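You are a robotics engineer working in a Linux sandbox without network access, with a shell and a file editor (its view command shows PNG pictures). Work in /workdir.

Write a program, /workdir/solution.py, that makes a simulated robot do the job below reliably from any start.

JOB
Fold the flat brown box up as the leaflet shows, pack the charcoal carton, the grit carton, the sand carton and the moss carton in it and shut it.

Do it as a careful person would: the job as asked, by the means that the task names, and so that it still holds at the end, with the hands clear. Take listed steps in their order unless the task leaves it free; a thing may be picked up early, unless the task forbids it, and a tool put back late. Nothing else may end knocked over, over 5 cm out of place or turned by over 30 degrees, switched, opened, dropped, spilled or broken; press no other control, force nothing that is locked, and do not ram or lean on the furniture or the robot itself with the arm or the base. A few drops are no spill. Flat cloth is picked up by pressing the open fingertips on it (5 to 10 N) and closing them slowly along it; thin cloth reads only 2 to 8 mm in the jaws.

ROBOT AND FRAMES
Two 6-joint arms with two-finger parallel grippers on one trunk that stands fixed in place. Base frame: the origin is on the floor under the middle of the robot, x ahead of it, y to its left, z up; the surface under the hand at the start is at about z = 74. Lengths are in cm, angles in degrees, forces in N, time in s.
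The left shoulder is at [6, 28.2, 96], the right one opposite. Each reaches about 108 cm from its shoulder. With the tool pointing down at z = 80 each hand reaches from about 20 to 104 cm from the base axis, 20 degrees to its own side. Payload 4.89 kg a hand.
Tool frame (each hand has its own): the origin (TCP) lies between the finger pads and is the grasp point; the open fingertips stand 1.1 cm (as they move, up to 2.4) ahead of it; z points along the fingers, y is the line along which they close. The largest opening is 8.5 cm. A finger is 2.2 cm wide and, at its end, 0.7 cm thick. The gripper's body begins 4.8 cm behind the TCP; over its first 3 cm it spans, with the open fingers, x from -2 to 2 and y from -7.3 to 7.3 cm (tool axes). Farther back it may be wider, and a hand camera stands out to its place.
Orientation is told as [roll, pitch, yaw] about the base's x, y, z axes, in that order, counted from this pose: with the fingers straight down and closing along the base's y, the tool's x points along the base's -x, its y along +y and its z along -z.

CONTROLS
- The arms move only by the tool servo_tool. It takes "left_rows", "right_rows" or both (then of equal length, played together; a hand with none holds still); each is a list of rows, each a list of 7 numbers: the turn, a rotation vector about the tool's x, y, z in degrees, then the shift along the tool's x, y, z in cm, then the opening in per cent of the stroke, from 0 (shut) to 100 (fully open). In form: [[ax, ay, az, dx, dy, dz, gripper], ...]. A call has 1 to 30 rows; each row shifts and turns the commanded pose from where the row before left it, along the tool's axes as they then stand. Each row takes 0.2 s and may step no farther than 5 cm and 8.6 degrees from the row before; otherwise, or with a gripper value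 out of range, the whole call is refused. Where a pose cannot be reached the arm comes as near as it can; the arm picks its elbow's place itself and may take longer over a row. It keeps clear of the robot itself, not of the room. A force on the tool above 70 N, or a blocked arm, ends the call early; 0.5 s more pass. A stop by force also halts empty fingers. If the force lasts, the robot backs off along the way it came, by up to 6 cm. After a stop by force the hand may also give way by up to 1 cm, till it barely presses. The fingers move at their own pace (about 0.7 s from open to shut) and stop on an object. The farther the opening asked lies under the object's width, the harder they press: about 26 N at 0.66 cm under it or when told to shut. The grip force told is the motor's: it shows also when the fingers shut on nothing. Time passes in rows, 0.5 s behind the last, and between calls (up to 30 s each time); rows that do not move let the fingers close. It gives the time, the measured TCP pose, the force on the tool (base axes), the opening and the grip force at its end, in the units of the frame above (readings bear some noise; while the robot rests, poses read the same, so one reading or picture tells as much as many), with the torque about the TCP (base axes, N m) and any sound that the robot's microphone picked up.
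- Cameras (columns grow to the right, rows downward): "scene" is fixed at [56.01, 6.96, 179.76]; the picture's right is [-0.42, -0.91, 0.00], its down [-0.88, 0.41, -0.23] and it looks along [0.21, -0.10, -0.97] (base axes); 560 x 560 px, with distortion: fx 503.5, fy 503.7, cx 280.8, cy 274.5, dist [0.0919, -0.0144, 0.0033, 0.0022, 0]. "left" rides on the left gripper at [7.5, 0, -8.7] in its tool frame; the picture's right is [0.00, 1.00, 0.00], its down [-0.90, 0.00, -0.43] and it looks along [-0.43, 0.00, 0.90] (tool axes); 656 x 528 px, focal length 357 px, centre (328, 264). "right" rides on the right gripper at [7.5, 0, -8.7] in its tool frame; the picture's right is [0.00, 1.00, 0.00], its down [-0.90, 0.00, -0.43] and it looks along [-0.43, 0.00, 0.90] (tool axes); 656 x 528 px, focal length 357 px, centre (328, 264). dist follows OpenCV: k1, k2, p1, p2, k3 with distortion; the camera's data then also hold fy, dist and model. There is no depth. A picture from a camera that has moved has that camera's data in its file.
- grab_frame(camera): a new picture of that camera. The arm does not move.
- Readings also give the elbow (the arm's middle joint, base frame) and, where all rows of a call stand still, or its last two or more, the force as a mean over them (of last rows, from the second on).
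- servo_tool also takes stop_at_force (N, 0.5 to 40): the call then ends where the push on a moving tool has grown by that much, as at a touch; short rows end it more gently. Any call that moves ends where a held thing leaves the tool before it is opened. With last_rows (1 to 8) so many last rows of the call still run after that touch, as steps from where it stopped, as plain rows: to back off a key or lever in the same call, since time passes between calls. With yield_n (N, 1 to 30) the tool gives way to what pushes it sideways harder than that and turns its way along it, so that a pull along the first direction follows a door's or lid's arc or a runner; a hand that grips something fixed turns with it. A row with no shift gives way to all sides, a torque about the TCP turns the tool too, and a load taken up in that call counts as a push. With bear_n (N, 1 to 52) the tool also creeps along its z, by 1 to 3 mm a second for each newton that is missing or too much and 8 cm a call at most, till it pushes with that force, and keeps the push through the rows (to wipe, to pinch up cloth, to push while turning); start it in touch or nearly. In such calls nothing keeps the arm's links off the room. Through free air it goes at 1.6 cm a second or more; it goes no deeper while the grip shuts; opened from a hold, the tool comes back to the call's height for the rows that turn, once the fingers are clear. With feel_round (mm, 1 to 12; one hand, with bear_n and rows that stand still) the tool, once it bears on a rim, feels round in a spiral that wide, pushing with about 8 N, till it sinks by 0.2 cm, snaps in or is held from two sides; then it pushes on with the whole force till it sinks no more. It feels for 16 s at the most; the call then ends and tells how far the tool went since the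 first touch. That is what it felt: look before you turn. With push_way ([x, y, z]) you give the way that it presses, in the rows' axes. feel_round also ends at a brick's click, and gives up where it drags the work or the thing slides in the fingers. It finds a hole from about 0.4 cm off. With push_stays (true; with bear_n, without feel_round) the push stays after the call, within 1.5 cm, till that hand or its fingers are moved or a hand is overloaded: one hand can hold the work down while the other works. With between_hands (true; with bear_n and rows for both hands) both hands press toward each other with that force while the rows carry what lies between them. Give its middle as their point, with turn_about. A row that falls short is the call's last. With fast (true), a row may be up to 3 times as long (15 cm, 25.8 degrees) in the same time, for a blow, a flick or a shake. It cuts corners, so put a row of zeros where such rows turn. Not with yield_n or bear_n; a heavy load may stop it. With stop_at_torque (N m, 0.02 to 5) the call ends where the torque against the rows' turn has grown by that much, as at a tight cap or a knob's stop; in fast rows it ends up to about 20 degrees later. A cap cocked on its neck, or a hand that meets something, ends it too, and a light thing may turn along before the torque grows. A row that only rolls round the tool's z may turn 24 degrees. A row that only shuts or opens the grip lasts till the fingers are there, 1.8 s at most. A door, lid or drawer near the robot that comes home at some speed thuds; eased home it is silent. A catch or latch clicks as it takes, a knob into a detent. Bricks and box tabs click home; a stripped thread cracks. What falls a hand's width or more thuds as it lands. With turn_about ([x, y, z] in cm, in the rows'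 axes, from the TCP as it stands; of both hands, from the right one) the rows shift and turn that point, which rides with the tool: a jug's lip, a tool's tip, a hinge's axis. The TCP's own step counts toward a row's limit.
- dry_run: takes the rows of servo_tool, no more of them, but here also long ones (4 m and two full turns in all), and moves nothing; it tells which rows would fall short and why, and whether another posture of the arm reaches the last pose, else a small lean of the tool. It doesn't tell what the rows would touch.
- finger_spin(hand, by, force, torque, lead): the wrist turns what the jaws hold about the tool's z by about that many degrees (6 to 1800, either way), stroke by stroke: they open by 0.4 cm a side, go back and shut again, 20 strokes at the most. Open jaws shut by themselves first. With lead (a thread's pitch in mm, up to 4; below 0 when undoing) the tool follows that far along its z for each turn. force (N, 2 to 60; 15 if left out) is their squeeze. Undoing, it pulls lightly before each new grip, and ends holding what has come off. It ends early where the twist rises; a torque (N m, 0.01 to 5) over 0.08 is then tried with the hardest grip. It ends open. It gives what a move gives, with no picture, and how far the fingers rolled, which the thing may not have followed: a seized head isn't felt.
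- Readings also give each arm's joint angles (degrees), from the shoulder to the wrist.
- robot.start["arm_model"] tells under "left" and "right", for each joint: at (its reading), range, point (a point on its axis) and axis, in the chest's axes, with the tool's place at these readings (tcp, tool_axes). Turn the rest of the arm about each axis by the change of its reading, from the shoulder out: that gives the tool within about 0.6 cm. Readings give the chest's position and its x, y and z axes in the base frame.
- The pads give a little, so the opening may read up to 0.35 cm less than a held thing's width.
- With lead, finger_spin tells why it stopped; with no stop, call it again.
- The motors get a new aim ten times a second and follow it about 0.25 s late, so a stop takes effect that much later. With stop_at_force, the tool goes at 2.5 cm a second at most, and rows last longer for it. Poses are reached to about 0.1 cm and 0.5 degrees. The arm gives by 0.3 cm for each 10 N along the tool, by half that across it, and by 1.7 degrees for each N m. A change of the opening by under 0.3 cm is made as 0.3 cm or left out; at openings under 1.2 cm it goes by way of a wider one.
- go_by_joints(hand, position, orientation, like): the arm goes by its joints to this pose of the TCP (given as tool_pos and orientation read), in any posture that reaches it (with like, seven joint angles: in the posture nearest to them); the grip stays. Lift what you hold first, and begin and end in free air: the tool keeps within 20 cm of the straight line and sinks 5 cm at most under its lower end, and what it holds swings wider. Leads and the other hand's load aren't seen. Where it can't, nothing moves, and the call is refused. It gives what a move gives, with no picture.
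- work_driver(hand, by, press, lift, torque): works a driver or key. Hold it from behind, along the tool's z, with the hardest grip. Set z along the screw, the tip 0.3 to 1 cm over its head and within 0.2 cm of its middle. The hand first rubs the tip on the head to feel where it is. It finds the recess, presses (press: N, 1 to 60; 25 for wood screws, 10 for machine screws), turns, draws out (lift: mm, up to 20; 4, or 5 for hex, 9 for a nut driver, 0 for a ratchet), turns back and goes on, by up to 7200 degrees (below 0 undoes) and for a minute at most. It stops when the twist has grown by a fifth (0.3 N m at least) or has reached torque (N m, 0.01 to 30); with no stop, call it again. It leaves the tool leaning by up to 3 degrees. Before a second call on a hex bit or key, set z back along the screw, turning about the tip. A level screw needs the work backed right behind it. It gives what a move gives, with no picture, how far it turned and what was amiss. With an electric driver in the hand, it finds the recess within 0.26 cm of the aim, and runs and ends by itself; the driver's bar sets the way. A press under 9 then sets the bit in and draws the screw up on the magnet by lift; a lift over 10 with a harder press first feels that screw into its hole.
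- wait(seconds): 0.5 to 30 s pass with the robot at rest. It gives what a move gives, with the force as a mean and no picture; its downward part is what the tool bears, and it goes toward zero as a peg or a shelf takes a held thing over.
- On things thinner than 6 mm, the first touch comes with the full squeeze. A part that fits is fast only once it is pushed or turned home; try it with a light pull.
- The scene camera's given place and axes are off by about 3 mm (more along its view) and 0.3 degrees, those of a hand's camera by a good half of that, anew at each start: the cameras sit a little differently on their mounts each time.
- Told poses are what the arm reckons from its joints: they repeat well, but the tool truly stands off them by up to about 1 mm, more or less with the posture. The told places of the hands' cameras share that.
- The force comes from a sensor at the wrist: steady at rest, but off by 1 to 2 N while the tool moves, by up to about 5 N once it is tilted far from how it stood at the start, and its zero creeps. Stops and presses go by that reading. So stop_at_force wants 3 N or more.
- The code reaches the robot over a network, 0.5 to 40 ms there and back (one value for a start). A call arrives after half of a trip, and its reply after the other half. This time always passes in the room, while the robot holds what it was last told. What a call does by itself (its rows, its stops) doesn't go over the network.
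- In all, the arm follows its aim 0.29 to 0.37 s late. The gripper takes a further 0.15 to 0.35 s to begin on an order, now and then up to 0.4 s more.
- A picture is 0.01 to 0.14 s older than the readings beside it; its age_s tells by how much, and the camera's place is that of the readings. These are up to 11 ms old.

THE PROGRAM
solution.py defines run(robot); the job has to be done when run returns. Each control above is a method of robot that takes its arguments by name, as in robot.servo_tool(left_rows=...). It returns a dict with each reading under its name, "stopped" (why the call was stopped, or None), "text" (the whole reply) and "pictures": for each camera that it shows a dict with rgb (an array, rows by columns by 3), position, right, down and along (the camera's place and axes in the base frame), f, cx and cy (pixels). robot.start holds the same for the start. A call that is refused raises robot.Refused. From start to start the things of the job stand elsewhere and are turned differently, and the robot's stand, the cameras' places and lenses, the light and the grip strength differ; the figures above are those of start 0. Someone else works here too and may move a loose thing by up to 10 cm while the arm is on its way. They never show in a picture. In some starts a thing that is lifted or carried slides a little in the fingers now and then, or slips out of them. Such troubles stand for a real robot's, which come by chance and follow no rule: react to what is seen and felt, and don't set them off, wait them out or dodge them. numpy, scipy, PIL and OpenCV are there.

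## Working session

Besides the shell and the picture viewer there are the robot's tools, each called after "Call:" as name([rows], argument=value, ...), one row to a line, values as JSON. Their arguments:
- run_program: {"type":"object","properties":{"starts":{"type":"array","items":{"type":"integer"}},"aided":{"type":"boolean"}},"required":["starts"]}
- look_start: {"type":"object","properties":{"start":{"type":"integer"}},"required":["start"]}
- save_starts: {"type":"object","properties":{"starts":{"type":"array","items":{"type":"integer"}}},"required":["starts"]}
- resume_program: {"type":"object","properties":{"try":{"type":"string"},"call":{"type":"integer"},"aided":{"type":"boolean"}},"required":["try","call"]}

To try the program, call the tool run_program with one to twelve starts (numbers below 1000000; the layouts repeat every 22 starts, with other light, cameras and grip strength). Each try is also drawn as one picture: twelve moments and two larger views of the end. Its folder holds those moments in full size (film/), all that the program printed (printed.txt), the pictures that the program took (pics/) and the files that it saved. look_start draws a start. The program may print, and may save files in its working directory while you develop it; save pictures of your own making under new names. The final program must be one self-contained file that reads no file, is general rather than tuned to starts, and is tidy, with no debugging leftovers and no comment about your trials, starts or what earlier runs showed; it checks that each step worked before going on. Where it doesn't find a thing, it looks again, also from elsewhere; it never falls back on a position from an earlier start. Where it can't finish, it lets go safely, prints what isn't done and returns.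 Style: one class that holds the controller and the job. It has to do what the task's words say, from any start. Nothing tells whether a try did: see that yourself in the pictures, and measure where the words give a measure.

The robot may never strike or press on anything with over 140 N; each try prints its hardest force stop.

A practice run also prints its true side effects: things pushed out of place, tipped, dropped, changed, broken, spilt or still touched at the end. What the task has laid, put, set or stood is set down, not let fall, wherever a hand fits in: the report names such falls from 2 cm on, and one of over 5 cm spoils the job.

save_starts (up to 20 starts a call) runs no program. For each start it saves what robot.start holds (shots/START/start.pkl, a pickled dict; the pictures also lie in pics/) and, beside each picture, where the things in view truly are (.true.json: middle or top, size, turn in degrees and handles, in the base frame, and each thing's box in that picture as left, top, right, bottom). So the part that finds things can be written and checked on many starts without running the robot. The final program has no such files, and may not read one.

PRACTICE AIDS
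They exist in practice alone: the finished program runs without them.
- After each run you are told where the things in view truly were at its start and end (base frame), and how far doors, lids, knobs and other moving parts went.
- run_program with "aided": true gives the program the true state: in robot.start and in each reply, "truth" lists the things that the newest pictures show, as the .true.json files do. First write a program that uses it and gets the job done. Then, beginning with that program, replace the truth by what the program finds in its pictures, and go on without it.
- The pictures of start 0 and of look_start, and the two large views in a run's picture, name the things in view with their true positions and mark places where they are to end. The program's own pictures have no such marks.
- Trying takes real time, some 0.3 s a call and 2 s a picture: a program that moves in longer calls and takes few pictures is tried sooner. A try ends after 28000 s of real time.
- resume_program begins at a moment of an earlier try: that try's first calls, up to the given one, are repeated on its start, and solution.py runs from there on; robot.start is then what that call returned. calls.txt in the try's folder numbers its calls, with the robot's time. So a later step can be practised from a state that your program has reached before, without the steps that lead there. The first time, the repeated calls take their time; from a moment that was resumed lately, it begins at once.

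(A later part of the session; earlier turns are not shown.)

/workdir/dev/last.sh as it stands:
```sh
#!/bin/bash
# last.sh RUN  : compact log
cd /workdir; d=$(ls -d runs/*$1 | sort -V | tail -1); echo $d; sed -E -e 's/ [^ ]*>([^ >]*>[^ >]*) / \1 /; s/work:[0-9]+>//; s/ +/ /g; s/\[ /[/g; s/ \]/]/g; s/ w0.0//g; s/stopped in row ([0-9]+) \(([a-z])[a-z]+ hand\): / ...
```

```bash
cd /workdir/dev && cat p2.py p4.py
```

```text
    # ------------------------------------------------------------------ seeing

    def look(self, *cameras):
        pictures = [self.analyse(self.robot.grab_frame(camera=c)["pictures"][c], c) for c in cameras]
        return [self.remount(p, self.mount_error[p["camera"]]) for p in pictures]

    @staticmethod
    def remount(picture, error):
        """The picture with its camera shifted along, and turned about, the camera's own axes."""
        axes = np.array([picture["right"], picture["down"], picture["along"]], float)
        right, down, along = axes @ turn(error[3:] @ axes, 1).T
        return dict(picture, position=picture["position"] + error[:3] @ axes, right=right, down=down, along=along)

    def analyse(self, picture, camera):
        """Add to a picture what each pixel's colour says: card or mat, and carton or not."""
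        rgb = cv2.GaussianBlur(np.asarray(picture["rgb"], np.float32), (0, 0), 0.7) + 4
        red, green, blue = np.moveaxis(np.log(rgb), -1, 0)
        blueness, greenness, bright = blue - red, green - (red + blue) / 2, rgb.max(-1)
        clear = np.ones(bright.shape, np.float32)
        if camera in HANDS:
            rows, columns = np.indices(bright.shape)
            below = (rows - picture["cy"]) / picture["f"] - 0.18 + 0.043 * self.tip_length(self.width(camera))
            aside = abs(columns - picture["cx"]) / picture["f"] - self.width(camera) / 28 + 0.02
            clear[(below > 0.45) | ((below > 0) & (aside > 0) & (aside < 0.16 + 1.6 * below))] = 0
        mat = (blueness > 0.07) & (blueness < 0.7) & (abs(greenness - 0.06) < 0.15) & (bright > 40) & (clear > 0)
        mat_bright = np.percentile(bright[mat], 85) if mat.any() else 170
        if mat.any():
            # The mat tells the camera's colour cast, and how much a bright exposure has washed the colours out.
            gain = np.interp(np.median(bright[mat]), (110, 200), (1, 1.8))
            blueness = 0.3 + gain * (blueness - np.median(blueness[mat]))
            greenness = 0.06 + gain * (greenness - np.median(greenness[mat]))
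        grey = (blueness < 0.15) | (bright > 1.15 * mat_bright) | (blueness < 0.255) & (bright < 0.4 * mat_bright)
        carton = (greenness > np.where(blueness < -0.7, 0.22, 0.3)) | (blueness > 0.54) | (blueness > -0.22) & grey
        carton = cv2.morphologyEx(carton.astype(np.float32), cv2.MORPH_OPEN, np.ones((3, 3), np.uint8))
        warmth = np.clip(-(blueness + 0.08) / 0.4, -1, 1) * (greenness < 0.3) * (bright > 24)
        return dict(picture, camera=camera, smooth=rgb, clear=clear, warmth=(warmth * clear).astype(np.float32),
                    mat=mat * (1 - carton), carton=(2 * carton - 1) * clear, colour=np.dstack([blueness, greenness]))

    @staticmethod
    def project(picture, points):
        """Pixels and depths of points of the base frame."""
        axes = np.array([picture["right"], picture["down"], picture["along"]], float)
        x, y, depth = np.moveaxis((points - np.asarray(picture["position"], float)) @ axes.T, -1, 0)
        x, y = x / np.maximum(depth, 0.5), y / np.maximum(depth, 0.5)
        if picture.get("dist") is not None:
            k1, k2, p1, p2, k3 = picture["dist"]
            r = np.minimum(x * x + y * y, 1.5)
            k = 1 + k1 * r + k2 * r ** 2 + k3 * r ** 3
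            x, y = x * k + 2 * p1 * x * y + p2 * (r + 2 * x * x), y * k + 2 * p2 * x * y + p1 * (r + 2 * y * y)
        pixels = np.stack([picture["cx"] + picture["f"] * x, picture["cy"] + picture.get("fy", picture["f"]) * y], -1)
        return pixels.astype(np.float32), depth

    @staticmethod
    def sample(layer, pixels):
        pixels = pixels.astype(np.float32)
        return cv2.remap(layer, pixels[..., 0], pixels[..., 1], cv2.INTER_LINEAR)

    def top_view(self, picture, layer, height=0.0):
        points = np.dstack([GRID, np.full(GRID.shape[:2], TABLE + height)])
        return self.sample(picture[layer], self.project(picture, points)[0])

    @staticmethod
    def footprint(solids):
        """The cells of the top view that convex solids cover."""
        cover = np.zeros(GRID.shape[:2], np.uint8)
        for solid in solids:
            corners = np.round((solid[:, :2] - GRID[0, 0]) / CELL).astype(np.int32)
            cv2.fillConvexPoly(cover, cv2.convexHull(corners[:, ::-1].copy()), 1)
        return cover

    def outline(self, picture, solids):
        """Points along the outline that convex solids show in a picture, and its outward normals."""
        cover = np.zeros(picture["clear"].shape, np.uint8)
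        points, normals = [np.zeros((0, 3))], [np.zeros((0, 2))]
        for solid in solids:
            pixels, depth = self.project(picture, solid)
            if depth.min() < 2:
                return points[0], normals[0]
            hull = cv2.convexHull(pixels, returnPoints=False)[:, 0]
            cv2.fillConvexPoly(cover, np.round(pixels[hull]).astype(np.int32), 1)
            for a, b in zip(hull, np.roll(hull, -1)):
                count = int(np.linalg.norm(solid[b] - solid[a]) / 0.45)
                along = pixels[b] - pixels[a]
                if count > 2 and np.linalg.norm(along) > 5:
                    points.append(np.linspace(solid[a], solid[b], count + 1)[1:-1])
                    normals.append(np.tile((along[1], -along[0]) / np.linalg.norm(along), (count - 1, 1)))
        points, normals = np.vstack(points), np.vstack(normals)
        if not len(points):
            return points, normals
        beside = (self.project(picture, points)[0] + 2.5 * normals)[None]
        keep = (self.sample(cover, beside)[0] == 0) & (self.sample(picture["clear"], beside)[0] > 0.9)
        return points[keep], normals[keep]

    def edges(self, picture, layer, solids, reach):
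        """Where the layer falls from positive to negative within reach of the solids' outline.

        Gives the points that have such an edge, their normals, the edges' offsets in pixels, and
        how many points of the outline are in view.
        """
        points, normals = self.outline(picture, solids)
        if not len(points):
            return points, normals, np.zeros(0), 0
        pixels, depth = self.project(picture, points)
        span = int(np.clip(reach * picture["f"] / np.median(depth), 2, 30))
        steps = np.arange(-span - 4, span + 4.1, 0.5)
        profile = self.sample(picture[layer], pixels[:, None] + steps[:, None] * normals[:, None])
        windows = np.lib.stride_tricks.sliding_window_view(profile, 17, axis=1)
        inside, outside = windows[..., :6].mean(-1), windows[..., -6:].mean(-1)
        fall = windows[..., 4:8].mean(-1) - windows[..., 9:13].mean(-1)
        score = fall * (inside > 0.35) * (outside < -0.55) * (1 - 0.3 * abs(steps[8:-8]) / span)
        offset, found = steps[8:-8][score.argmax(1)], score.max(1) > 0.4
        across = offset[:, None] + np.arange(-3, 3.1, 0.5)
        colours = self.sample(picture["smooth"], pixels[:, None] + across[..., None] * normals[:, None])
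        colours -= 0.8 * colours.mean(-1, keepdims=True)
        slope = np.maximum(np.einsum("nkc,nc->nk", np.diff(colours, axis=1), colours[:, -1] - colours[:, 0]), 1e-3) ** 2
        offset = offset + slope @ np.arange(-2.75, 2.8, 0.5) / slope.sum(1)
        return points[found], normals[found], offset[found], len(points)

    def misfit(self, picture, layer, solids, place, reach):
        """How far a thing's outline lies off a picture's edges, point by point.

        Also gives how that changes with the thing's place and with the camera's, each point's
        weight, and how many points of the outline are in view.
        """
        points, normals, offset, seen = self.edges(picture, layer, [placed(s, place) for s in solids], reach)
        pixels, depth = self.project(picture, points)
        scale = picture["f"] / depth
        axes = [picture["right"], picture["down"], picture["along"]]
        ways = [vec(1, 0), vec(0, 1), np.radians(np.cross(UP, points - vec(*place[:2])))]
        ways += [-axis for axis in axes] + [np.radians(np.cross(points - picture["position"], axis)) for axis in axes]
        slope = [((self.project(picture, points + 0.1 * way)[0] - pixels) * normals).sum(1) * 10 / scale for way in ways]
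        return offset / scale, np.stack(slope, 1), np.minimum(scale / 9, 1) ** 3, seen

    @staticmethod
    def solve(miss, slope, weight, reach, stiffness):
        """The change that best removes the misses, with little heed to those that stand out."""
        change = np.zeros(len(stiffness))
        for tolerance in np.geomspace(reach, 0.15, 6):
            trust = weight / (1 + ((miss - slope @ change) / tolerance) ** 2) ** 2
            change = np.linalg.solve((slope.T * trust) @ slope + np.diag(stiffness), slope.T @ (trust * miss))
        return change

    def fit(self, pictures, layer, solids, place, reaches):
        """Move a thing's place till its outline lies on the pictures' edges.

        Gives the place, the number of outline points that agree and their share of those in view.
        """
        place, agree, seen = np.array(place, float), 0, [0]
        for reach in reaches:
            *parts, seen = zip(*[self.misfit(p, layer, solids, place, reach) for p in pictures])
            miss, slope, weight = map(np.concatenate, parts)
            change = self.solve(miss, slope[:, :3], weight, reach, (0.02, 0.02, 1e-4))
            agree = int((abs(miss - slope[:, :3] @ change) < 0.3).sum())
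            place += change
        return place, agree, agree / max(sum(seen), 1)

    def calibrate(self, pictures):
        """Work out how the cameras really sit on their mounts, from several views of the box at rest."""
        solids, parts = list(self.panels(self.creases).values()), []
        for picture in pictures:
            miss, slope, weight, _ = self.misfit(picture, "warmth", solids, self.box, 1.2)
            mounts = [slope[:, 3:] * (camera == picture["camera"]) for camera in CAMERAS]
            parts.append((miss, np.hstack([slope[:, :3], *mounts]), weight))
        change = self.solve(*map(np.concatenate, zip(*parts)), 1.5, [1e-4] * 3 + [0.7] * 12 + [0.2] * 6)
        self.box = self.box + change[:3]
        for camera, error in zip(CAMERAS, change[3:].reshape(3, 6)):
            self.mount_error[camera] = self.mount_error[camera] + error

    @staticmethod
    def panels(angles):
        """The corners of each panel in the box frame, with the creases bent by these angles."""
        frames, solids = {None: (np.eye(3), np.zeros(3))}, {}
        for name, (parent, way, corners) in PANELS.items():
            out = vec(*way)
            crease = out * corners[0][0] + UP * CARD / 2
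            bend = turn(np.cross(out, UP), angles.get(name, 0))
            axes, origin = frames[parent]
            axes, origin = frames[name] = axes @ bend, origin + axes @ (crease - bend @ crease)
            flat = [out * d + abs(np.cross(out, UP)) * s + UP * z for z in (0, CARD) for d, s in corners]
            solids[name] = np.array(flat) @ axes.T + origin
        return solids

    def search_box(self, pictures, solids, guess, yaws):
        """The place at which the box's shape covers the most card and has the most mat around it."""
        on_mat = GRID[..., 0] > self.mat_near + 0.5
        views = [self.top_view(p, "warmth") for p in pictures]
        views = [(view * (abs(view) > 0.6) * on_mat)[::2, ::2].astype(np.float32) for view in views]
        anchor = np.round((guess[:2] - GRID[0, 0]) / CELL / 2).astype(int)
        best = (-np.inf, guess)
        for yaw in yaws:
            score = 0
            for picture, view in zip(pictures, views):
                eye = np.asarray(picture["position"], float)
                rays = [placed(s, (*guess[:2], yaw)) - eye for s in solids]
                shape = self.footprint([eye + r * (TABLE - eye[2]) / np.minimum(r[:, 2:], -3) for r in rays])[::2, ::2]
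                kernel = 3.0 * shape - 2.0 * cv2.dilate(shape, np.ones((9, 9), np.uint8))
                score = score + cv2.filter2D(view, -1, kernel, anchor=(int(anchor[1]), int(anchor[0])),
                                             borderType=cv2.BORDER_CONSTANT)
            if score.max() > best[0]:
                best = (score.max(), np.array([*GRID[::2, ::2][np.unravel_index(score.argmax(), score.shape)], yaw]))
        return best[1]

    def measure_mat(self, pictures):
        """Find the mat's near and left edges. Tells whether enough of it is in view."""
        mat = np.max([self.top_view(p, "mat") for p in pictures], 0) > 0.5
        mat = cv2.morphologyEx(mat.astype(np.uint8), cv2.MORPH_OPEN, np.ones((5, 5), np.uint8))
        _, labels, stats, _ = cv2.connectedComponentsWithStats(mat)
        mat = mat * (stats[labels, cv2.CC_STAT_AREA] * CELL ** 2 > 300)
        rows, columns = np.flatnonzero(mat.sum(1) * CELL > 15), np.flatnonzero(mat.sum(0) * CELL > 15)
        if not len(rows) or not len(columns):
            return False
        self.mat_near, self.mat_left = GRID[rows[0], 0, 0], GRID[0, columns[-1], 1]
        return True

    def stands(self, picture, name):
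        """Whether a folded panel stands square: the flutes of its cut top edge show where they should.

        The flap's edge runs along the flutes, so it is told by the mat that shows where it lay.
        """
        if name == "flap":
            bed = placed(block(np.arange(-4, 6), (-34.3, -33.8, -33.3)), self.box)
            return self.sample(picture["warmth"], self.project(picture, bed)[0][None]).mean() < -0.3
        solid = self.panels({**self.creases, "back wall": 0})[name]
        start, end = solid[solid[:, 2] > solid[:, 2].max() - 0.01].reshape(2, 2, 3).mean(0)
        way, along = (end - start) / apart(start, end), np.arange(0, min(apart(start, end), 8), 0.08)
        beside = start + block(*[np.arange(-1.4, 1.5, 0.1)] * 2)[..., None] * np.cross(UP, way)
        lines = np.linspace(beside[:, 0], beside[:, 1] + along[-1] * way, len(along), axis=1)
        shade = np.log(20 + self.sample(picture["smooth"][..., 0], self.project(picture, placed(lines, self.box))[0]))
        window = np.hanning(len(along)) / np.hanning(len(along)).sum()
        shade = shade - (shade @ window)[:, None]
        ripple = abs((shade * window) @ np.exp(2j * np.pi * along / FLUTE))
        self.score = (ripple / np.sqrt(shade ** 2 @ window + 0.003)).max()
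        return self.score > 0.4

    def lid_tilt(self, pictures):
        """How far the lid stands open: the tilt at which its print looks the same in two pictures."""
        tilts, likeness = np.arange(-4, 40, 0.5), []
        u, along = np.meshgrid(np.arange(-6.5, 6.6, 0.15), np.arange(6, 15, 0.15))
        for tilt in tilts:
            points = placed(np.dstack([u, along * cos(tilt) - 8.65, along * sin(tilt) + 5.6]), self.box)
            views = [self.sample(p["smooth"][..., 0], self.project(p, points)[0]) for p in pictures]
            a, b = (view - cv2.GaussianBlur(view, (0, 0), 5) for view in views)
            likeness.append((a * b).sum() / (np.linalg.norm(a) * np.linalg.norm(b) + 1))
        self.score = max(likeness)
        return tilts[np.argmax(likeness)] if max(likeness) > 0.4 else 90

    def blot(self, picture, layer, solids, value):
        """The picture with a layer set to a value wherever the solids show."""
        blotted = picture[layer].copy()
        for solid in solids:
            pixels, depth = self.project(picture, solid)
            if depth.min() > 2:
                cv2.fillConvexPoly(blotted, np.round(cv2.convexHull(pixels)).astype(np.int32), value)
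        return {**picture, layer: blotted}

    def hide_packed(self, picture):
        """The picture without the packed cartons, so that their neighbours do not run into them."""
        return self.blot(picture, "carton", [placed(CARTON_SOLID * 1.07 + CARD * UP, p) for p in self.packed.values()], -1)

    def top_colours(self, picture, place):
        """The colours at those of 63 spots on a carton's top at which the picture shows a carton."""
        top = placed(block(np.linspace(-2.8, 2.8, 9), np.linspace(-1.9, 1.9, 7), (CARTON[2],)), place)
        pixels = self.project(picture, top)[0][None]
        return self.sample(picture["colour"], pixels)[self.sample(picture["carton"], pixels) > 0.5]

    def fit_carton(self, picture, place):
        """A carton's exact place, its colour and the share of its outline that shows; None if none is there."""
        solid = CARTON_SOLID + UP * CARD * self.in_box(place)
        place, agree, share = self.fit([picture], "carton", [solid], place, (1.2, 0.7, 0.4))
        colours = self.top_colours(picture, place)
        return (place, np.median(colours, 0), share) if agree >= 18 and share > 0.55 and len(colours) > 25 else None

    def spot_cartons(self, picture):
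        """The carton-shaped things on the mat in one picture, as fit_carton gives them."""
        view = self.top_view(picture, "carton", CARTON[2] / 2)
        x, y = np.meshgrid(*[np.arange(-6.5, 6.6, CELL)] * 2, indexing="ij")
        yaws, scores = np.arange(-90, 90, 15), []
        for yaw in yaws:
            out = np.maximum(abs(x * cos(yaw) + y * sin(yaw)) - CARTON[0] / 2, abs(y * cos(yaw) - x * sin(yaw)) - CARTON[1] / 2)
            body, ring = out < 0, (out > 0.5) & (out < 1.5)
            scores.append(cv2.filter2D(view, -1, body / body.sum() - ring / ring.sum(), borderType=cv2.BORDER_CONSTANT))
        score = np.max(scores, 0) * (GRID[..., 0] > self.mat_near - 2) * (GRID[..., 1] < self.mat_left + 5)
        found = []
        for _ in range(7):
            cell = np.unravel_index(score.argmax(), score.shape)
            if score[cell] < 1.0:
                break
            found.append(self.fit_carton(picture, (*GRID[cell], yaws[np.argmax([s[cell] for s in scores])])))
            score[np.linalg.norm(GRID - GRID[cell], axis=-1) < 4] = 0
        return [carton for carton in found if carton]

    def survey(self, round_=0):
        """Pictures of the whole mat with both hands high above it, from other places in later rounds."""
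        x, left, right = [(74, 20, -26), (66, 32, -26), (78, 10, -26), (60, 22, -26)][round_ % 4]
        spots = [self.within_reach(hand, vec(x, self.box[1] + y, 114), tool(0)) for hand, y in zip(HANDS, (left, right))]
        self.go_both(*[self.over(hand, (spot, tool(0), STROKE), 14) + STAY for hand, spot in zip(HANDS, spots)])
        return self.look(*CAMERAS)

    def see_box(self, pictures, spread=10):
        """Update the box's place by the panels that lie flat, or by the finished tray. Tells whether it was found."""
        if self.pressing == "lid":
            solids = {name: solid for name, solid in self.panels({**self.creases, "back wall": 0}).items() if name in COVER}
        else:
            solids = self.panels(self.creases)
        marks = [solid for name, solid in solids.items() if solid[:, 2].max() < 1 or self.clicks and name in TRAY]
        walls = [placed(solid, self.box) for solid in solids.values() if solid[:, 2].max() > 1 and not self.clicks]
        rough = self.search_box(pictures, solids.values(), self.box, self.box[2] + np.arange(-spread, spread + 1, 5))
        pictures = [self.blot(picture, "clear", walls, 0) for picture in pictures]
        fits = [self.fit(pictures, "warmth", marks, start, (2, 1, 0.5)) for start in (self.box, rough)]
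        place, agree, _ = max(fits, key=lambda found: found[1])
        if agree >= 45:
            self.box = place
        return agree >= 45

    def see_cartons(self, pictures):
        """Update the places of the cartons that are not packed yet, or no longer. Tells whether all were found."""
        self.packed = {name: place for name, place in self.packed.items()
                       if any(len(self.top_colours(picture, place)) > 25 for picture in pictures)}
        groups = []
        for picture in pictures:
            for place, colour, share in self.spot_cartons(self.hide_packed(picture)):
                group = next((g for g in groups if apart(g[0][0], place) < 2.5), None)
                if group is None:
                    groups.append(group := [])
                group.append((place, colour, share * (1 if picture["camera"] in HANDS else 0.6)))
        groups = [group for group in groups if sum(share for _, _, share in group) > 0.72]
        names = [name for name in CARTON_COLOUR if name not in self.packed]
        cost = np.array([[min(np.linalg.norm((colour - CARTON_COLOUR[name]) * (1, 2)) for _, colour, _ in group)
                          - 0.5 * sum(share for _, _, share in group) for group in groups] for name in names])
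        self.cartons = {names[i]: max(groups[j], key=lambda sighting: sighting[2])[0]
                        for i, j in zip(*linear_sum_assignment(cost.reshape(len(names), len(groups))))}
        return len(self.cartons) == len(names)

    def find_things(self, first_round=0):
        """Find the box and every carton that is not packed yet. Gives the pictures that showed them."""
        for round_ in range(first_round, first_round + 5):
            pictures = self.survey(round_)
            if self.mat_near is None and not self.measure_mat(pictures[:2]):
                continue
            if self.see_box(pictures, spread=15 if self.creases else 50) and self.see_cartons(pictures):
                return pictures
        raise RuntimeError("the box and the cartons were not all found")

    def get_bearings(self):
        """Find everything, then view the blank with the wrists turned both ways to true the cameras."""
        pictures = self.find_things()
        for yaw in (-40, 95):
            self.go_both(*[[(vec(71, self.box[1] + y, 101), tool(side * yaw), 0.0)] + STAY
                           for y, side in ((20, -1), (-20, 1))])
            pictures += self.look(*HANDS)
        self.calibrate(pictures)
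        x = self.mat_near + 7
        left_hand_limit = -22 + 0.7 * max(0, x - 69)
        self.bench = np.array([x, max(self.box[1] - 3, left_hand_limit), 0])
```

```bash
cd /workdir/dev && cat p5.py dbg.py x2.py res.py vt.py
```

```text
    # ------------------------------------------------------------------ handling cartons

    def in_box(self, place):
        return bool(abs(self.to_box(vec(*place[:2]))[:2]).max() < 8.65)

    def slot(self, name):
        return np.array([*placed(vec(*CARTON_SLOT[name]), self.box)[:2], self.box[2] + 90])

    def room(self, solids):
        """Each cell's distance from the nearest of the solids."""
        return cv2.distanceTransform(1 - self.footprint(solids), cv2.DIST_L2, 5) * CELL

    def grasp_position(self, place, axes, span):
        height = 0.7 + 1.1 * abs(axes[2, 0]) + CARD * self.in_box(place)
        return vec(*place[:2], TABLE + height) - axes[:, 2] * self.tip_length(span)

    def can_work(self, hand, place, axes, span):
        """Whether a hand reaches a carton so, with its wrist in range and off the things beside the mat."""
        position = self.grasp_position(place, axes, span)
        parts = [(position + axes @ point, radius) for point, radius in HAND_PARTS]
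        parts.append((self.forearm_end(hand, position, axes) + vec(0, 2), 4.5))
        return (min(self.spare_reach(hand, position + rise * UP, axes) for rise in (0, 3)) > 1.1
                and axes[0, 0] < cos(24) * np.linalg.norm(axes[:2, 0])
                and all(z - r > TABLE + 2.8 for (_, _, z), r in parts)
                and all(np.hypot(max(self.mat_left + 10 - y, 0), max(z - TABLE - 16, 0)) > r + 1.3 for (_, y, z), r in parts)
                and (hand == "left" or place[1] < self.box[1] + 18))

    def grasps(self, name):
        """The ways to take a carton, each as its cost and (hand, axes, span between the fingers)."""
        place = self.cartons[name]
        walls = [placed(s, self.box) for s in self.panels(self.creases).values() if s[:, 2].min() < 3 < s[:, 2].max()]
        room = self.room(walls + [placed(CARTON_SOLID, p) for p in self.other_cartons(name)])
        options = []
        for hand, quarter, lean in product(HANDS, range(4), range(-48, 49, 2)):
            yaw, span = wrap(place[2] + 90 * quarter), CARTON[1 - quarter % 2]
            axes = tool(yaw, lean, (cos(yaw), sin(yaw)))
            if self.can_work(hand, place, axes, span):
                fingers = placed(block((-1.3, 0, 1.3), (-span / 2 - 1.7, span / 2 + 1.7)), (*place[:2], yaw))
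                gap = self.sample(room, (fingers[None, :, 1::-1] - GRID[0, 0, ::-1]) / CELL).min()
                cost = abs(lean) + abs(yaw) / 20 + 25 * (quarter % 2) + 12 * (hand == "right") + 200 * max(0, 0.5 - gap)
                options.append((cost, (hand, axes, span)))
        if not options:
            raise RuntimeError(f"the {name} carton is out of reach")
        return sorted(options, key=lambda option: option[0])

    def other_cartons(self, name):
        return [place for other, place in {**self.cartons, **self.packed}.items() if other != name]

    def pick(self, name, hand, axes, span):
        """Check from close by that a carton is still there, and grip it. Tells whether it is held."""
        place, opening = self.cartons[name], span + 1.8
        hover = self.within_reach(hand, self.grasp_position(place, axes, span) - 10 * axes[:, 2], axes)
        self.go(hand, self.over(hand, (hover, axes, opening), 18) + STAY)
        seen = self.fit_carton(self.hide_packed(self.look(hand)[0]), place)
        if seen is None or apart(seen[0], place) > 1.5:
            return False
        self.cartons[name] = seen[0]
        axes = turn(UP, seen[0][2] - place[2]) @ axes
        position = self.grasp_position(seen[0], axes, span)
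        self.go(hand, [(position + (5.5 if self.in_box(place) else 2.5) * UP, axes, None)])
        if not self.move(**{hand: [(position, None, None)]}, step=0.5, stop_at_force=7):
            return False
        self.move(**{hand: [(None, None, span - 1.0)] + STAY})
        return abs(self.width(hand) - span + 0.1) < 0.4

    def carry(self, hand, axes, span, place, goal):
        """Take a held carton from a place to a goal, no higher than it has to be, and set it down.

        Tells whether the fingers may open: the carton is down, or it is no longer in them.
        """
        twist = goal[2] - place[2]
        start, end = self.grasp_position(place, axes, span), self.grasp_position(goal, turn(UP, twist) @ axes, span)
        gate = end
        if self.in_box(goal) and not self.in_box(start):
            gate = end + (vec(0, 11) if hand == "left" else vec(8, 0))
        track = np.vstack([np.linspace(start, gate, int(max(apart(start, gate) / 3, abs(twist) / 8)) + 2),
                           np.linspace(gate, end, 5)[1:]])
        twists = np.minimum(np.arange(len(track)) / (len(track) - 5), 1) * twist
        rises = np.interp(abs(self.to_box(track)[:, :2]).max(1), (14.5, 16), (7, 3.2))
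        way = [(self.within_reach(hand, p + rise * UP, turn(UP, by) @ axes), turn(UP, by) @ axes, None)
               for p, rise, by in zip(track, rises, twists)]
        if self.move(**{hand: way}):
            self.move(**{hand: [(end - 0.15 * UP, None, None)]}, step=0.5, stop_at_force=4)
        return self.width(hand) < span - 0.6 or self.pose(hand)[0][2] < end[2] + 1.3

    def let_go(self, hand):
        self.move(**{hand: [(None, None, min(STROKE, max(self.opening[hand], self.width(hand) + 1.1)))] + STAY})
        position, axes = self.aim[hand]
        self.go(hand, [(position + 3 * UP, None, None), (self.within_reach(hand, position + 7 * UP, axes), None, None)])

    def shift_carton(self, name, grasp, goal):
        hand, axes, span = grasp
        lookout = self.aim["right"]
        if hand == "right":
            self.go("left", [(self.aim["left"][0] + vec(0, 14), None, None)])
        if self.pick(name, hand, axes, span):
            place = self.cartons[name]
            if not self.carry(hand, self.aim[hand][1], span, place, goal):
                self.carry(hand, self.aim[hand][1], span, goal, place)
        self.let_go(hand)
        if hand == "right":
            self.go(hand, self.over(hand, (*lookout, None), 14))

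    def free_spot(self, name, grasp, keep_clear):
        """The nearest place on the mat for a carton that is clear of everything and within easy reach."""
        hand, axes, span = grasp
        place = self.cartons[name]
        x, y = GRID[..., 0], GRID[..., 1]
        margin = np.minimum.reduce([self.room(keep_clear) - 5, x - self.mat_near - 3.5, self.mat_left - 1 - y,
                                    self.room([placed(CARTON_SOLID, p) for p in self.other_cartons(name)]) - 6])
        cost = np.hypot(x - place[0], y - place[1]) + 30 * np.maximum(-margin, 0)
        cost[np.hypot(x - SHOULDER[hand][0], y - SHOULDER[hand][1]) > 88] = np.inf
        for cell, twist in product(np.argsort(cost, None)[:5000:20], (0, 30, -30)):
            spot = np.array([x.flat[cell], y.flat[cell], place[2] + twist])
            if margin.flat[cell] > -1.8 and self.can_work(hand, spot, turn(UP, twist) @ axes, span):
                return spot
        raise RuntimeError(f"there is no room to put the {name} carton aside")

    def clear_bench(self):
        """Put aside the cartons that lie where the blank and the fingers are going."""
        for _ in range(10):
            blank = self.panels({}).values()
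            swept = [placed(s, p) for p in np.linspace(self.box, self.bench, 12) for s in blank]
            swept += [placed(s, self.bench) for s in FINGER_ROOM]
            cover = self.footprint(swept)
            in_way = [n for n, p in self.cartons.items() if (cover & self.footprint([placed(CARTON_SOLID, p)])).sum() > 12]
            if not in_way:
                return
            name = max(in_way, key=lambda n: self.cartons[n][1])
            _, grasp = self.grasps(name)[0]
            self.shift_carton(name, grasp, self.free_spot(name, grasp, swept))
            self.find_things()
        raise RuntimeError("the cartons could not be moved out of the blank's way")

    def plan_packing(self, name):
        """The grasp and the goal of a carton's next move: its place in the box, or a handier spot outside."""
        place, slot, options = self.cartons[name], self.slot(name), self.grasps(name)
        twist = wrap(slot[2] - place[2], 180)
        for (cost, (hand, axes, span)), by in product(options, (twist, wrap(twist + 180))):
            handy = cost < options[0][0] + 40 and span == CARTON[1] and axes[2, 2] < -cos(21)
            if handy and self.can_work(hand, slot, turn(UP, by) @ axes, span):
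                return (hand, axes, span), np.array([*slot[:2], place[2] + by])
        return options[0][1], self.free_spot(name, options[0][1], [placed(block((-12, 12), (-35, 12)), self.box)])

    def pack(self):
        """Lay the cartons in the box, two by two, and look after each move whether they lie right."""
        moves = dict.fromkeys(CARTON_SLOT, 0)
        self.find_things()
        while self.cartons:
            name = next(name for name in CARTON_SLOT if name in self.cartons)
            place, slot = self.cartons[name], self.slot(name)
            if apart(place, slot) < 0.9 and abs(wrap(slot[2] - place[2], 180)) < 12:
                self.packed[name] = self.cartons.pop(name)
            elif moves[name] < 8:
                self.shift_carton(name, *self.plan_packing(name))
                self.find_things(max(0, moves[name] - 1))
                moves[name] += 1
            else:
                raise RuntimeError(f"the {name} carton could not be laid in the box")


# ---------------- dev only
import sys,pickle,builtins,traceback
np.set_printoptions(precision=2,suppress=True,linewidth=200)
_f=open('log.txt','w')
def log(*a):
    _f.write(' '.join(map(str,a))+'\n');_f.flush()
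def print(*a): log('PRINT',*a);builtins.print(*a)
class Spy:
    def __init__(s,r): s.r=r;s.start=r.start;s.Refused=r.Refused;s.T={};s.n=0;s.note(r.start);s.pics=[];s.job=None
    def note(s,r):
        t=r.get('truth') or []
        for x in (t if isinstance(t,list) else t['things']): s.T[x['name']]=x
    def hinges(s):
        b=s.T.get('flat brown box')
        if not b: return ''
        return f"true {b['centre']} {wrap(b['yaw']-180):.0f} tilt {b['tilt']} "+' '.join(''.join(w[0] for w in n[15:].split()).upper()+'=%.0f'%t['now'] for n,t in sorted(s.T.items()) if 'now' in t and 'box' in n and abs(t['now'])>1)
    def where(s): return '>'.join(f'{f.name}:{f.lineno}' for f in traceback.extract_stack()[:-2] if f.filename==__file__ and f.name not in('move','go','go_both','run','<listcomp>','look','wrapped'))[-60:]
    def grab_frame(s,camera):
        r=s.r.grab_frame(camera=camera);s.n+=1;s.note(r);j=s.job
        s.pics.append(dict(n=s.n,cam=camera,where=s.where(),T=dict(s.T),box=j.box.copy(),creases=dict(j.creases),width={h:j.width(h) for h in HANDS},mat=(j.mat_near,j.mat_left),packed=dict(j.packed),mount=dict(j.mount_error),pressing=j.pressing,clicks=j.clicks,bench=j.bench,cartons=dict(j.cartons)))
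        pickle.dump(s.pics,open('pics.pkl','wb'))
        return r
    def wait(s,**k): s.n+=1;return s.r.wait(**k)
    def servo_tool(s,**k):
        r=s.r.servo_tool(**k);s.n+=1;j=s.job;j.reading=r
        o=f"{s.n} t={r['time_s']:.0f} {s.where()}"
        for h in HANDS:
            if h+'_rows' in k: o+=f" {h[0]} {j.tip(h)} F{j.force(h).round(1)} w{j.width(h)}"
        if j.pressing and HOLDS[j.pressing][0]+'_rows' not in k: o+=f' pin{j.force(HOLDS[j.pressing][0]).round()}'.replace('.','')
        x=[l for l in r['text'].split('\n') if any(w in l for w in('heard','leant','short'))]
        log(o,r['stopped'] or '',*x)
        return r
def _wrap(name,after):
    f=getattr(BoxPacker,name)
    def wrapped(s,*a,**k):
        r=f(s,*a,**k);after(s,r,*a);return r
    setattr(BoxPacker,name,wrapped)
_wrap('see_box',lambda s,r,*a:log('  BOX',r,s.box,s.robot.hinges()))
_wrap('see_cartons',lambda s,r,*a:log('  CARTONS',r,*[f"{k} {p}"+(f" e{p[:2]-s.robot.T[k+' carton']['centre'][:2]}" if k+' carton' in s.robot.T else '') for k,p in s.cartons.items()]))
_wrap('stands',lambda s,r,p,n:log('  STANDS',n,r,round(float(s.score),2)))
_wrap('lid_tilt',lambda s,r,*a:log('  LID',r,round(float(s.score),2),s.robot.hinges()))
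def make(robot):
    spy=Spy(robot);spy.job=BoxPacker(spy);return spy.job
def _peek(s,r,*a):
    if 'truth' in s.robot.start and s.pressing: s.robot.grab_frame(HOLDS[s.pressing][0]);log('  ==',s.robot.hinges())
for _n in ('raise_front_wall','roll_front_wall','lock_tabs','raise_back_wall'): _wrap(_n,_peek)
_wrap('inspect',lambda s,r,*a:log('  ==',s.robot.hinges()))
_wrap('calibrate',lambda s,r,*a:log('  CAL',s.box,*s.mount_error.values()))
def run(robot):
    c=make(robot)
    if type(robot).__name__=='Mock': robot.patch(c,globals())
    try: c.work()
    except Exception: log(traceback.format_exc());print('CRASH',traceback.format_exc()[-200:])
# res.py RUN CALL  < body   -> builds solution.py that restores the state of that run at that call and runs body (c = job)
import sys,pickle,glob,os,numpy as np
d=sorted(glob.glob('/workdir/runs/*'+sys.argv[1]))[-1];n=int(sys.argv[2])
e=[p for p in pickle.load(open(d+'/pics.pkl','rb')) if p['n']<=n+1][-1]
box=e['box'];k=0
for l in open(d+'/log.txt'):
    w=l.split()
    if w and w[0].isdigit(): k=int(w[0])
    if k>n: break
    if w and w[0] in('BOX','CAL'): box=np.array(l[l.index('[')+1:l.index(']')].split(),float)
bench=e.get('bench');bench=np.array([box[0],box[1],0]) if bench is None else bench
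st=dict(box=box,creases=e['creases'],mat_near=e['mat'][0],mat_left=e['mat'][1],packed=e['packed'],mount_error=e['mount'],pressing=e['pressing'],clicks=e['clicks'],bench=bench,cartons=e.get('cartons',{}))
body=''.join('        '+l for l in sys.stdin)
open('x3.py','w').write(f'''
from numpy import array
def run(robot):
    c=make(robot);c.__dict__.update({st!r})
    def peek(cam='right'): c.robot.grab_frame(cam);log('  ==',c.robot.hinges())
    try:
{body}
    except Exception: log(traceback.format_exc());print('CRASH',traceback.format_exc()[-200:])
''')
os.system('./mk.sh x3.py');print(os.path.basename(d),box,e['creases'],e['pressing'])
import os;os.environ['OMP_NUM_THREADS']='1';os.environ['OPENBLAS_NUM_THREADS']='1'
from data import *
import multiprocessing as mp,collections,re
cv2.setNumThreads(1)
if os.environ.get('OLD'): exec(open('../runs/'+os.environ['OLD']+'/solution.py').read().split('# ---------------- dev only')[0])
def one(g):
    w=g[-1]['where'];kind=[k for k in('survey','pin','inspect','make_room','pull_blank') if k in w.split('>')[-1]]
    if not kind or not g[-1]['T']: return
    B,P,t,C=setup(g);kind=kind[0]
    if t is None: return
    T=g[-1]['T']
    if T['flat brown box']['tilt']>1: return
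    if 'front wall' in B.creases and abs(T.get('flat brown box front wall',{'now':90})['now']-90)>5: return
    ok=B.see_box(P,spread={'survey':15 if B.creases else 50,'pull_blank':35}.get(kind,10))
    e=B.box-t;ce=None
    if kind=='survey' and ok and len(B.packed)<4:
        B.see_cartons(P);ce=[apart(B.cartons[n],C[n]) if n in B.cartons else 99 for n in C if n not in B.packed]
    return kind+(' '+B.pressing if kind=='pin' and B.pressing else ''),g[-1]['file'][8:],ok,e,ce
if __name__=='__main__':
    G=[g for pat in (sys.argv[1:] or ['03[3-8]*','043*']) for run in sorted(glob.glob('../runs/'+pat)) if os.path.exists(run+'/pics.pkl') for g in groups(run)]
    R=[r for r in mp.Pool().map(one,G) if r];K=collections.defaultdict(list)
    for k,f,ok,e,ce in R:
        if ok: K[k].append([np.hypot(*e[:2]),abs(e[2])])
        if ce: K['cartons']+=[[x,0] for x in ce if x<50]
        if not ok or np.hypot(*e[:2])>.5 or abs(e[2])>1.8 or ce and max(ce)>.7: print(k,f,ok,e,np.array(ce or []))
    for k,v in K.items(): print(k,len(v),np.mean(v,0),np.max(v,0))
```

```bash
cd /workdir/dev && ./last.sh 056_start7 | sed -n '/raise_front_wall/,$p' | grep -v -E 'survey|pick|carry|let_go|shift_carton' | cut -c1-170 | head -120
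```

```text
84 t=181 raise_front_wall:909>crack:838 l [-0.04 21.01 0.06] F[-2.2 0.2 8.3] pin[-6 1 34] 
85 t=182 raise_front_wall:909>crack:841 l [0.08 20.18 0.07] F[-0.4 8.2 9.2] pin[-6 1 34] 
86 t=184 raise_front_wall:909>crack:841 l [0.08 20.07 0.05] F[-0.8 16.1 10.8] pin[-6 -0 34] 
87 t=187 raise_front_wall:909>crack:848 l [0.11 17.72 4.4] F[-0.8 8.6 7.2] pin[-5 -2 34] 
88 t=193 raise_front_wall:909>crack:856 l [0.08 17.72 3.75] F[0.8 3.7 2.1] pin[-4 -3 34] 
89 t=199 attempt:1065>raise_front_wall:912 l [-4.56 10.91 3.85] F[-0.3 3.6 0.8] pin[-4 -3 34] 
90 t=201 attempt:1065>raise_front_wall:915 l [-4.5 9.35 3.86] F[0.9 3.8 0.8] pin[-4 -3 34] 
91 t=202 attempt:1065>raise_front_wall:915 l [-4.51 9.28 3.85] F[0.5 7.2 1.6] pin[-4 -3 34] 
 == true [74.1, -19.3, 74.1] 1 FW=91 IW=25 LBE=88 LFE=94 LS=84 RBE=88 RFE=95 RS=85 WT=4
93 t=208 finish_front_wall:979>roll_front_wall:936 l [-4.49 7.63 5.02] F[1.4 1.9 6.8] w2.95 pin[-4 -3 34] 
94 t=210 finish_front_wall:979>roll_front_wall:939 l [-4.43 7.48 4.41] F[3.1 0.1 8.6] w3.01 pin[-3 -2 34] 
95 t=212 finish_front_wall:979>roll_front_wall:939 l [-4.55 7.1 2.53] F[0.9 -1.3 3.3] w3.37 pin[-4 -2 34] 
96 t=214 finish_front_wall:979>roll_front_wall:939 l [-4.55 7.25 1.05] F[-0.4 -0.7 7.3] w2.68 pin[-3 -2 34] 
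97 t=216 finish_front_wall:979>roll_front_wall:941 l [-4.56 8. 0.62] F[-2.6 6.8 2.4] w0.92 pin[-3 -3 33] 
98 t=217 finish_front_wall:979>roll_front_wall:941 l [-4.56 8.02 0.62] F[-0.4 2. 0.8] w0.92 pin[-3 -2 34] 
99 t=218 finish_front_wall:979>roll_front_wall:941 l [-4.56 8.01 0.62] F[1.3 -2.6 0.3] w0.92 pin[-4 -2 34] 
 == true [74.1, -19.3, 74.1] 1 IW=120 LBE=88 LS=88 RBE=88 RS=88 WT=59
101 t=219 finish_front_wall:980>make_room_for_lid:950 l [-4.55 8.01 0.62] F[2.6 -1.2 2.8] w0.92 pin[-3 -3 34] 
102 t=222 make_room_for_lid:951>release:245 r [0.26 -3.44 7.17] F[-0.6 -1.1 -0.1] 
103 t=224 finish_front_wall:980>make_room_for_lid:952 r [-0.04 -15.92 24.05] F[-0.1 -0.3 0.1] 
104 t=226 finish_front_wall:980>make_room_for_lid:954 l [-4.52 7.87 0.61] F[-0.8 -1.6 6.1] w0.92 
 BOX True [74.32 -9.26 0.15] true [74.3, -9.3, 74.2] 0 IW=119 LBE=88 LS=88 RBE=88 RS=88 WT=60
107 t=229 lock_tabs:967>pinch:965 l [-4.67 8.3 0.7] F[0.1 -0.7 -0.2] w1.31 
108 t=232 finish_front_wall:981>lock_tabs:968 r [6.47 7.97 6.2] F[-0.3 -1.3 0.4] 
109 t=234 finish_front_wall:981>lock_tabs:970 r [6.64 7.48 5.28] F[-4.3 -2.6 20.6] 
110 t=236 lock_tabs:971>pinch:965 l [-4.71 8.39 0.74] F[1.9 0.2 -1.1] w0.95 
111 t=237 lock_tabs:971>pinch:965 l [-4.74 8.39 0.77] F[-0.6 0.1 -0.1] w1.24 heard: click, click
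112 t=238 finish_front_wall:981>lock_tabs:970 r [6.47 7.4 3.61] F[-0.5 -1.1 0.3] 
113 t=240 lock_tabs:971>pinch:965 l [-4.65 8.41 0.71] F[-0.6 2.7 -0.3] w0.95 
114 t=242 lock_tabs:971>pinch:965 l [-4.75 8.33 0.71] F[-0.1 0.6 0.1] w1.24 
115 t=243 finish_front_wall:981>lock_tabs:970 r [6.51 7.37 3.16] F[-0.3 -1.1 0.3] 
116 t=245 lock_tabs:971>pinch:965 l [-4.72 8.4 0.71] F[-0.3 3.2 0.2] w0.95 
117 t=246 lock_tabs:971>pinch:965 l [-4.65 8.34 0.71] F[0. 0.6 0.6] w1.24 
118 t=250 finish_front_wall:981>lock_tabs:972 r [6.51 -3.98 14.07] F[-0.6 -1.2 0.2] 
119 t=252 lock_tabs:973>pinch:965 l [-4.65 8.34 0.74] F[0.1 0.6 0.5] w2.36 
120 t=253 finish_front_wall:981>lock_tabs:974 l [-4.67 8.45 8.57] F[0. 0.2 -0.3] w2.36 
121 t=255 raise_back_wall:990>pin:811 l [0.03 9.96 19.85] F[0.1 0.3 -0.3] 
122 t=258 pin:812>press:232 r [0.04 -13.06 2.65] F[-0.2 -1.2 0.5] 
123 t=258 pin:812>press:233 r [0.07 -13.03 1.2] F[-0.4 -1. 0.4] 
124 t=260 pin:812>press:234 r [0.03 -13.05 0.76] F[-10.6 0.7 35.8] 
 BOX True [74.8 -8.82 3.4] true [74.8, -8.8, 74.2] 3 IW=119 LBE=88 LS=89 RBE=88 RS=89 WT=78
127 t=263 attempt:1065>raise_back_wall:991 l [-0.02 9.25 2.62] F[1.6 13.5 3.4] pin[-9 -0 36] 
128 t=269 attempt:1065>raise_back_wall:992 l [-0.08 -12.62 17.92] F[2.3 3.3 12.1] pin[-9 0 35] 
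129 t=271 attempt:1065>raise_back_wall:992 l [-0.08 -12.62 17.92] F[2.4 3.3 12.] pin[-8 -0 35] 
130 t=274 attempt:1065>raise_back_wall:994 l [-0.02 1.8 14.29] F[2.3 5.2 5.] pin[-9 -0 35] 
131 t=276 attempt:1065>raise_back_wall:995 l [0.05 7.68 19.95] F[1.2 1.8 0.1] pin[-9 0 36] 
 == true [75.0, -10.6, 79.3] 3 tilt 36 BW=36 IW=102 LBE=90 LS=89 RBE=87 RS=89 WT=78
133 t=278 pin:810>release:245 r [-1.21 -13.42 7.1] F[-0.6 -1. -0.1] 
134 t=281 fold_wings_and_flap:1001>pin:811 r [0.07 -33. 19.98] F[-0.1 0. 0.4] 
135 t=285 pin:812>press:232 l [-0.05 -21.51 2.35] F[2.1 3.4 0.5] 
136 t=286 pin:812>press:233 l [-0.05 -21.51 1.03] F[2.6 2.4 1.] 
137 t=287 pin:812>press:234 l [-0.04 -21.51 0.63] F[-6.4 8.7 33.6] 
 BOX True [74.88 -10.3 6.27] true [75.0, -10.7, 76.8] 6 tilt 18 BW=18 IW=102 LBE=90 LS=89 RBE=87 RS=89 WT=78
140 t=290 pin:810>release:245 l [-1.07 -20.09 6.22] F[2.9 2.8 0.1] 
141 t=291 fold_wings_and_flap:1001>pin:811 r [0.11 -32.98 20.01] F[-0.3 -0.4 0.] 
142 t=293 pin:812>press:232 l [0.04 -21.54 2.56] F[2.6 2.8 1.3] 
143 t=294 pin:812>press:233 l [0.04 -21.53 1.12] F[3.2 2.8 1.1] 
144 t=296 pin:812>press:234 l [0.02 -21.54 0.63] F[-5.8 9.7 32.4] 
 BOX True [74.9 -10.32 6.31] true [75.0, -10.7, 76.7] 6 tilt 17 BW=17 IW=102 LBE=90 LS=89 RBE=87 RS=89 WT=78
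147 t=300 fold_over:868>crack:838 r [-14.02 -22.47 -0.69] F[-0.3 -0.6 0.2] pin[-6 9 36] 
148 t=301 fold_over:868>crack:841 r [-13.9 -22.55 -0.65] F[-29.7 -1.3 8.3] pin[-4 8 34] 
149 t=305 fold_over:868>crack:848 r [-11.41 -22.55 3.19] F[-13.2 -2.3 12.1] pin[4 5 34] 
150 t=310 fold_over:868>crack:856 r [-11.39 -22.55 2.57] F[-4.4 -2.7 -0.4] pin[3 5 35] 
151 t=314 fold_wings_and_flap:1003>fold_over:870 r [-5.39 -25.53 0.86] F[0.7 -0.9 4.8] pin[3 5 35] 
152 t=316 fold_wings_and_flap:1003>fold_over:871 r [-12.85 -25.5 3.82] F[0. -0.8 0.3] pin[3 5 35] 
153 t=318 attempt:1065>fold_wings_and_flap:1004 r [13.01 -32. 7.98] F[-0.3 -0.9 0.5] pin[3 4 35] 
154 t=321 fold_over:868>crack:838 r [14.08 -22.49 0.] F[-1.8 -0.1 4.8] pin[3 7 35] 
155 t=322 fold_over:868>crack:841 r [13.56 -22.47 0.02] F[16.2 0.6 4.8] pin[2 8 35] 
156 t=326 fold_over:868>crack:848 r [11.69 -22.5 3.57] F[11.7 -0.4 9.] pin[1 6 35] 
157 t=331 fold_over:868>crack:856 r [11.55 -22.53 2.77] F[4.4 -0.6 0.6] pin[1 6 35] 
158 t=335 fold_wings_and_flap:1003>fold_over:870 r [5.65 -25.55 0.9] F[1.4 -0.5 3.5] pin[1 6 35] 
159 t=337 fold_wings_and_flap:1003>fold_over:871 r [12.9 -25.48 3.94] F[0.1 -0.8 0.1] pin[1 6 36] 
160 t=338 attempt:1065>fold_wings_and_flap:1004 r [13.1 -32.01 8.09] F[0. -0.9 0.1] pin[1 7 35] 
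161 t=341 fold_over:868>crack:838 r [0.07 -36.59 0.02] F[0.2 -1.3 3.3] pin[1 5 35] 
162 t=342 fold_over:868>crack:841 r [0.09 -35.88 0.01] F[-1.5 -10.9 5.] pin[2 6 35] 
163 t=344 fold_over:868>crack:841 r [0.08 -35.88 0.01] F[-0.6 -16. 4.6] pin[2 6 35] 
164 t=347 fold_over:868>crack:848 r [0.04 -33.65 3.34] F[0.9 -4.8 0.7] pin[2 6 35] 
165 t=352 fold_over:868>crack:856 r [0.05 -33.83 2.64] F[0.3 -3.3 -1.2] pin[1 6 36] 
166 t=356 fold_wings_and_flap:1006>fold_over:870 r [0.05 -28.36 1.79] F[1.4 -1.5 2.4] pin[2 6 35] 
167 t=358 fold_wings_and_flap:1006>fold_over:871 r [0.01 -35.38 3.87] F[0.4 -0.3 0.1] pin[1 6 35] 
168 t=362 fold_wings_and_flap:1007>inspect:818 r [-1.96 -35.05 18.99] F[0.3 -0.9 -0.1] pin[2 6 35] 
 BOX True [75.24 -10.44 6.48] true [75.3, -10.6, 76.5] 6 tilt 16 BW=16 IW=102 LBE=90 LLW=91 LS=89 LF=82 RBE=87 RLW=90 RS=89 WT=78
 STANDS near wing True 0.68
 STANDS far wing True 0.6
 STANDS flap True 0.6
 == true [75.3, -10.6, 76.5] 6 tilt 16 BW=16 IW=102 LBE=90 LLW=91 LS=89 LF=82 RBE=87 RLW=90 RS=89 WT=78
170 t=364 fold_wings_and_flap:1008>release:245 l [-0.32 -21.51 6.08] F[3. 2.8 -0.4] 
171 t=366 attempt:1065>fold_wings_and_flap:1009 l [-0.03 -9.94 20.02] F[2. 2. 0.1] 
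 BOX True [75.25 -10.24 6.37] true [75.2, -10.3, 74.1] 6 BW=17 IW=102 LBE=90 LLW=91 LS=89 L=-1 LF=82 RBE=87 RLW=90 RS=89 WT=77
 CARTONS False charcoal [73.73 10.24 64.34] e[0.23 -0.16] grit [87.67 18.03 -11.11] e[0.07 -0.07] sand [93.57 7.78 78.08] e[-0.03 -0.12]
 BOX True [75.23 -10.22 6.44] true [75.2, -10.3, 74.1] 6 BW=17 IW=102 LBE=90 LLW=91 LS=89 L=-1 LF=82 RBE=87 RLW=90 RS=89 WT=77
 CARTONS True charcoal [73.46 10.42 62.34] e[-0.04 0.02] grit [87.62 18.04 -13.66] e[0.02 -0.06] sand [93.57 7.9 74.24] e[-0.03 0.] moss [72.91 20.71 -19.85] e[0.01 0.01]
 BOX True [75.29 -10.24 6.38] true [75.3, -10.2, 74.1] 6 BW=17 IW=102 LBE=90 LLW=91 LS=89 L=-1 LF=82 RBE=87 RLW=90 RS=89 WT=77
 CARTONS True charcoal [78.93 -13.62 -80.9] e[-0.07 0.08] grit [87.72 18.08 -10.67] e[0.12 -0.02] sand [93.56 7.82 78.06] e[-0.04 -0.08] moss [72.94 20.8 -19.28] e[0.04 0
 BOX True [75.13 -10.23 6.51] true [75.1, -10.3, 74.1] 6 BW=17 IW=102 LBE=90 LLW=91 LS=89 L=-1 LF=82 RBE=87 RLW=90 RS=89 WT=77
 CARTONS True grit [72.26 -14.26 -83.46] e[-0.04 0.04] sand [93.59 7.8 78.] e[-0.01 -0.1] moss [72.96 20.79 -18.97] e[0.06 0.09]
 BOX True [75.14 -10.22 6.52] true [75.1, -10.3, 74.1] 6 BW=17 IW=102 LBE=90 LLW=91 LS=89 L=-1 LF=82 RBE=87 RLW=90 RS=89 WT=77
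 CARTONS True sand [87.77 9.49 78.04] e[-0.03 -0.01] moss [72.94 20.79 -19.53] e[0.04 0.09]
 BOX True [75.13 -10.24 6.5] true [75.1, -10.3, 74.1] 6 BW=17 IW=102 LBE=90 LLW=91 LS=89 L=-1 LF=82 RBE=87 RLW=90 RS=89 WT=77
 CARTONS True sand [78.02 -6.48 -81.88] e[0.02 0.02] moss [72.95 20.84 -19.22] e[0.05 0.14]
 BOX True [75.13 -10.23 6.51] true [75.1, -10.3, 74.1] 6 BW=17 IW=102 LBE=90 LLW=91 LS=89 L=-1 LF=82 RBE=87 RLW=90 RS=89 WT=77
 CARTONS True moss [81.31 17.31 -20.02] e[0.21 0.11]
 BOX True [75.14 -10.23 6.49] true [75.1, -10.3, 74.1] 6 BW=17 IW=102 LBE=90 LLW=91 LS=89 L=-1 LF=82 RBE=87 RLW=90 RS=89 WT=77
 CARTONS True moss [71.58 -7.2 -83.63] e[0.08 0.1]
256 t=496 attempt:1065>shut:1027 l [-0. 9.64 4.5] F[3.7 3.5 0.7] w6.05 r [0.04 -32.93 2.46] F[0.1 -1.1 0.1] 
257 t=501 attempt:1065>shut:1029 r [0.03 -12.09 14.76] F[0.1 -2.6 -0.2] 
258 t=505 attempt:1065>shut:1032 r [0.03 2.47 9.69] F[-0.2 -3. 1.1] 
259 t=508 attempt:1065>shut:1033 l [0.08 7.93 6.89] F[4.1 4.9 -0.4] w6.05 
260 t=509 attempt:1065>shut:1034 r [0.03 2.79 8.6] F[-1.2 -3.1 4.6] 
261 t=510 attempt:1065>shut:1035 l [0.05 12.77 7.54] F[4.6 3.4 -0.2] w6.05 
262 t=517 attempt:1065>shut:1036 r [-0.03 3.23 5.84] F[-0.4 -1.9 1.3] 
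263 t=518 attempt:1065>shut:1036 r [-0.03 3.23 5.84] F[-0.2 -1.8 1.2] 
264 t=520 attempt:1065>shut:1037 r [0.02 2.66 9.02] F[-0.4 -2.1 -0.1] 
265 t=522 attempt:1065>shut:1038 l [0.14 23.96 15.99] F[2.7 2.1 0.6] w6.05 r [0.02 -21.88 18.05] F[-0.2 -1.2 0.] 
266 t=526 attempt:1065>shut:1041 l [-1.9 9.03 20.01] F[0.6 0.7 0.] w8.51 
268 t=529 attempt:1065>shut:1041 l [-1.9 -1.01 19.99] F[-0.5 0.3 0.3] w8.51 
 LID 1.0 0.96 true [75.1, -10.2, 74.1] 6 BW=88 IW=105 LBE=90 LLW=91 LS=89 L=91 LF=89 RBE=89 RLW=90 RS=89 WT=74
PRINT The box is folded, packed and shut.
```

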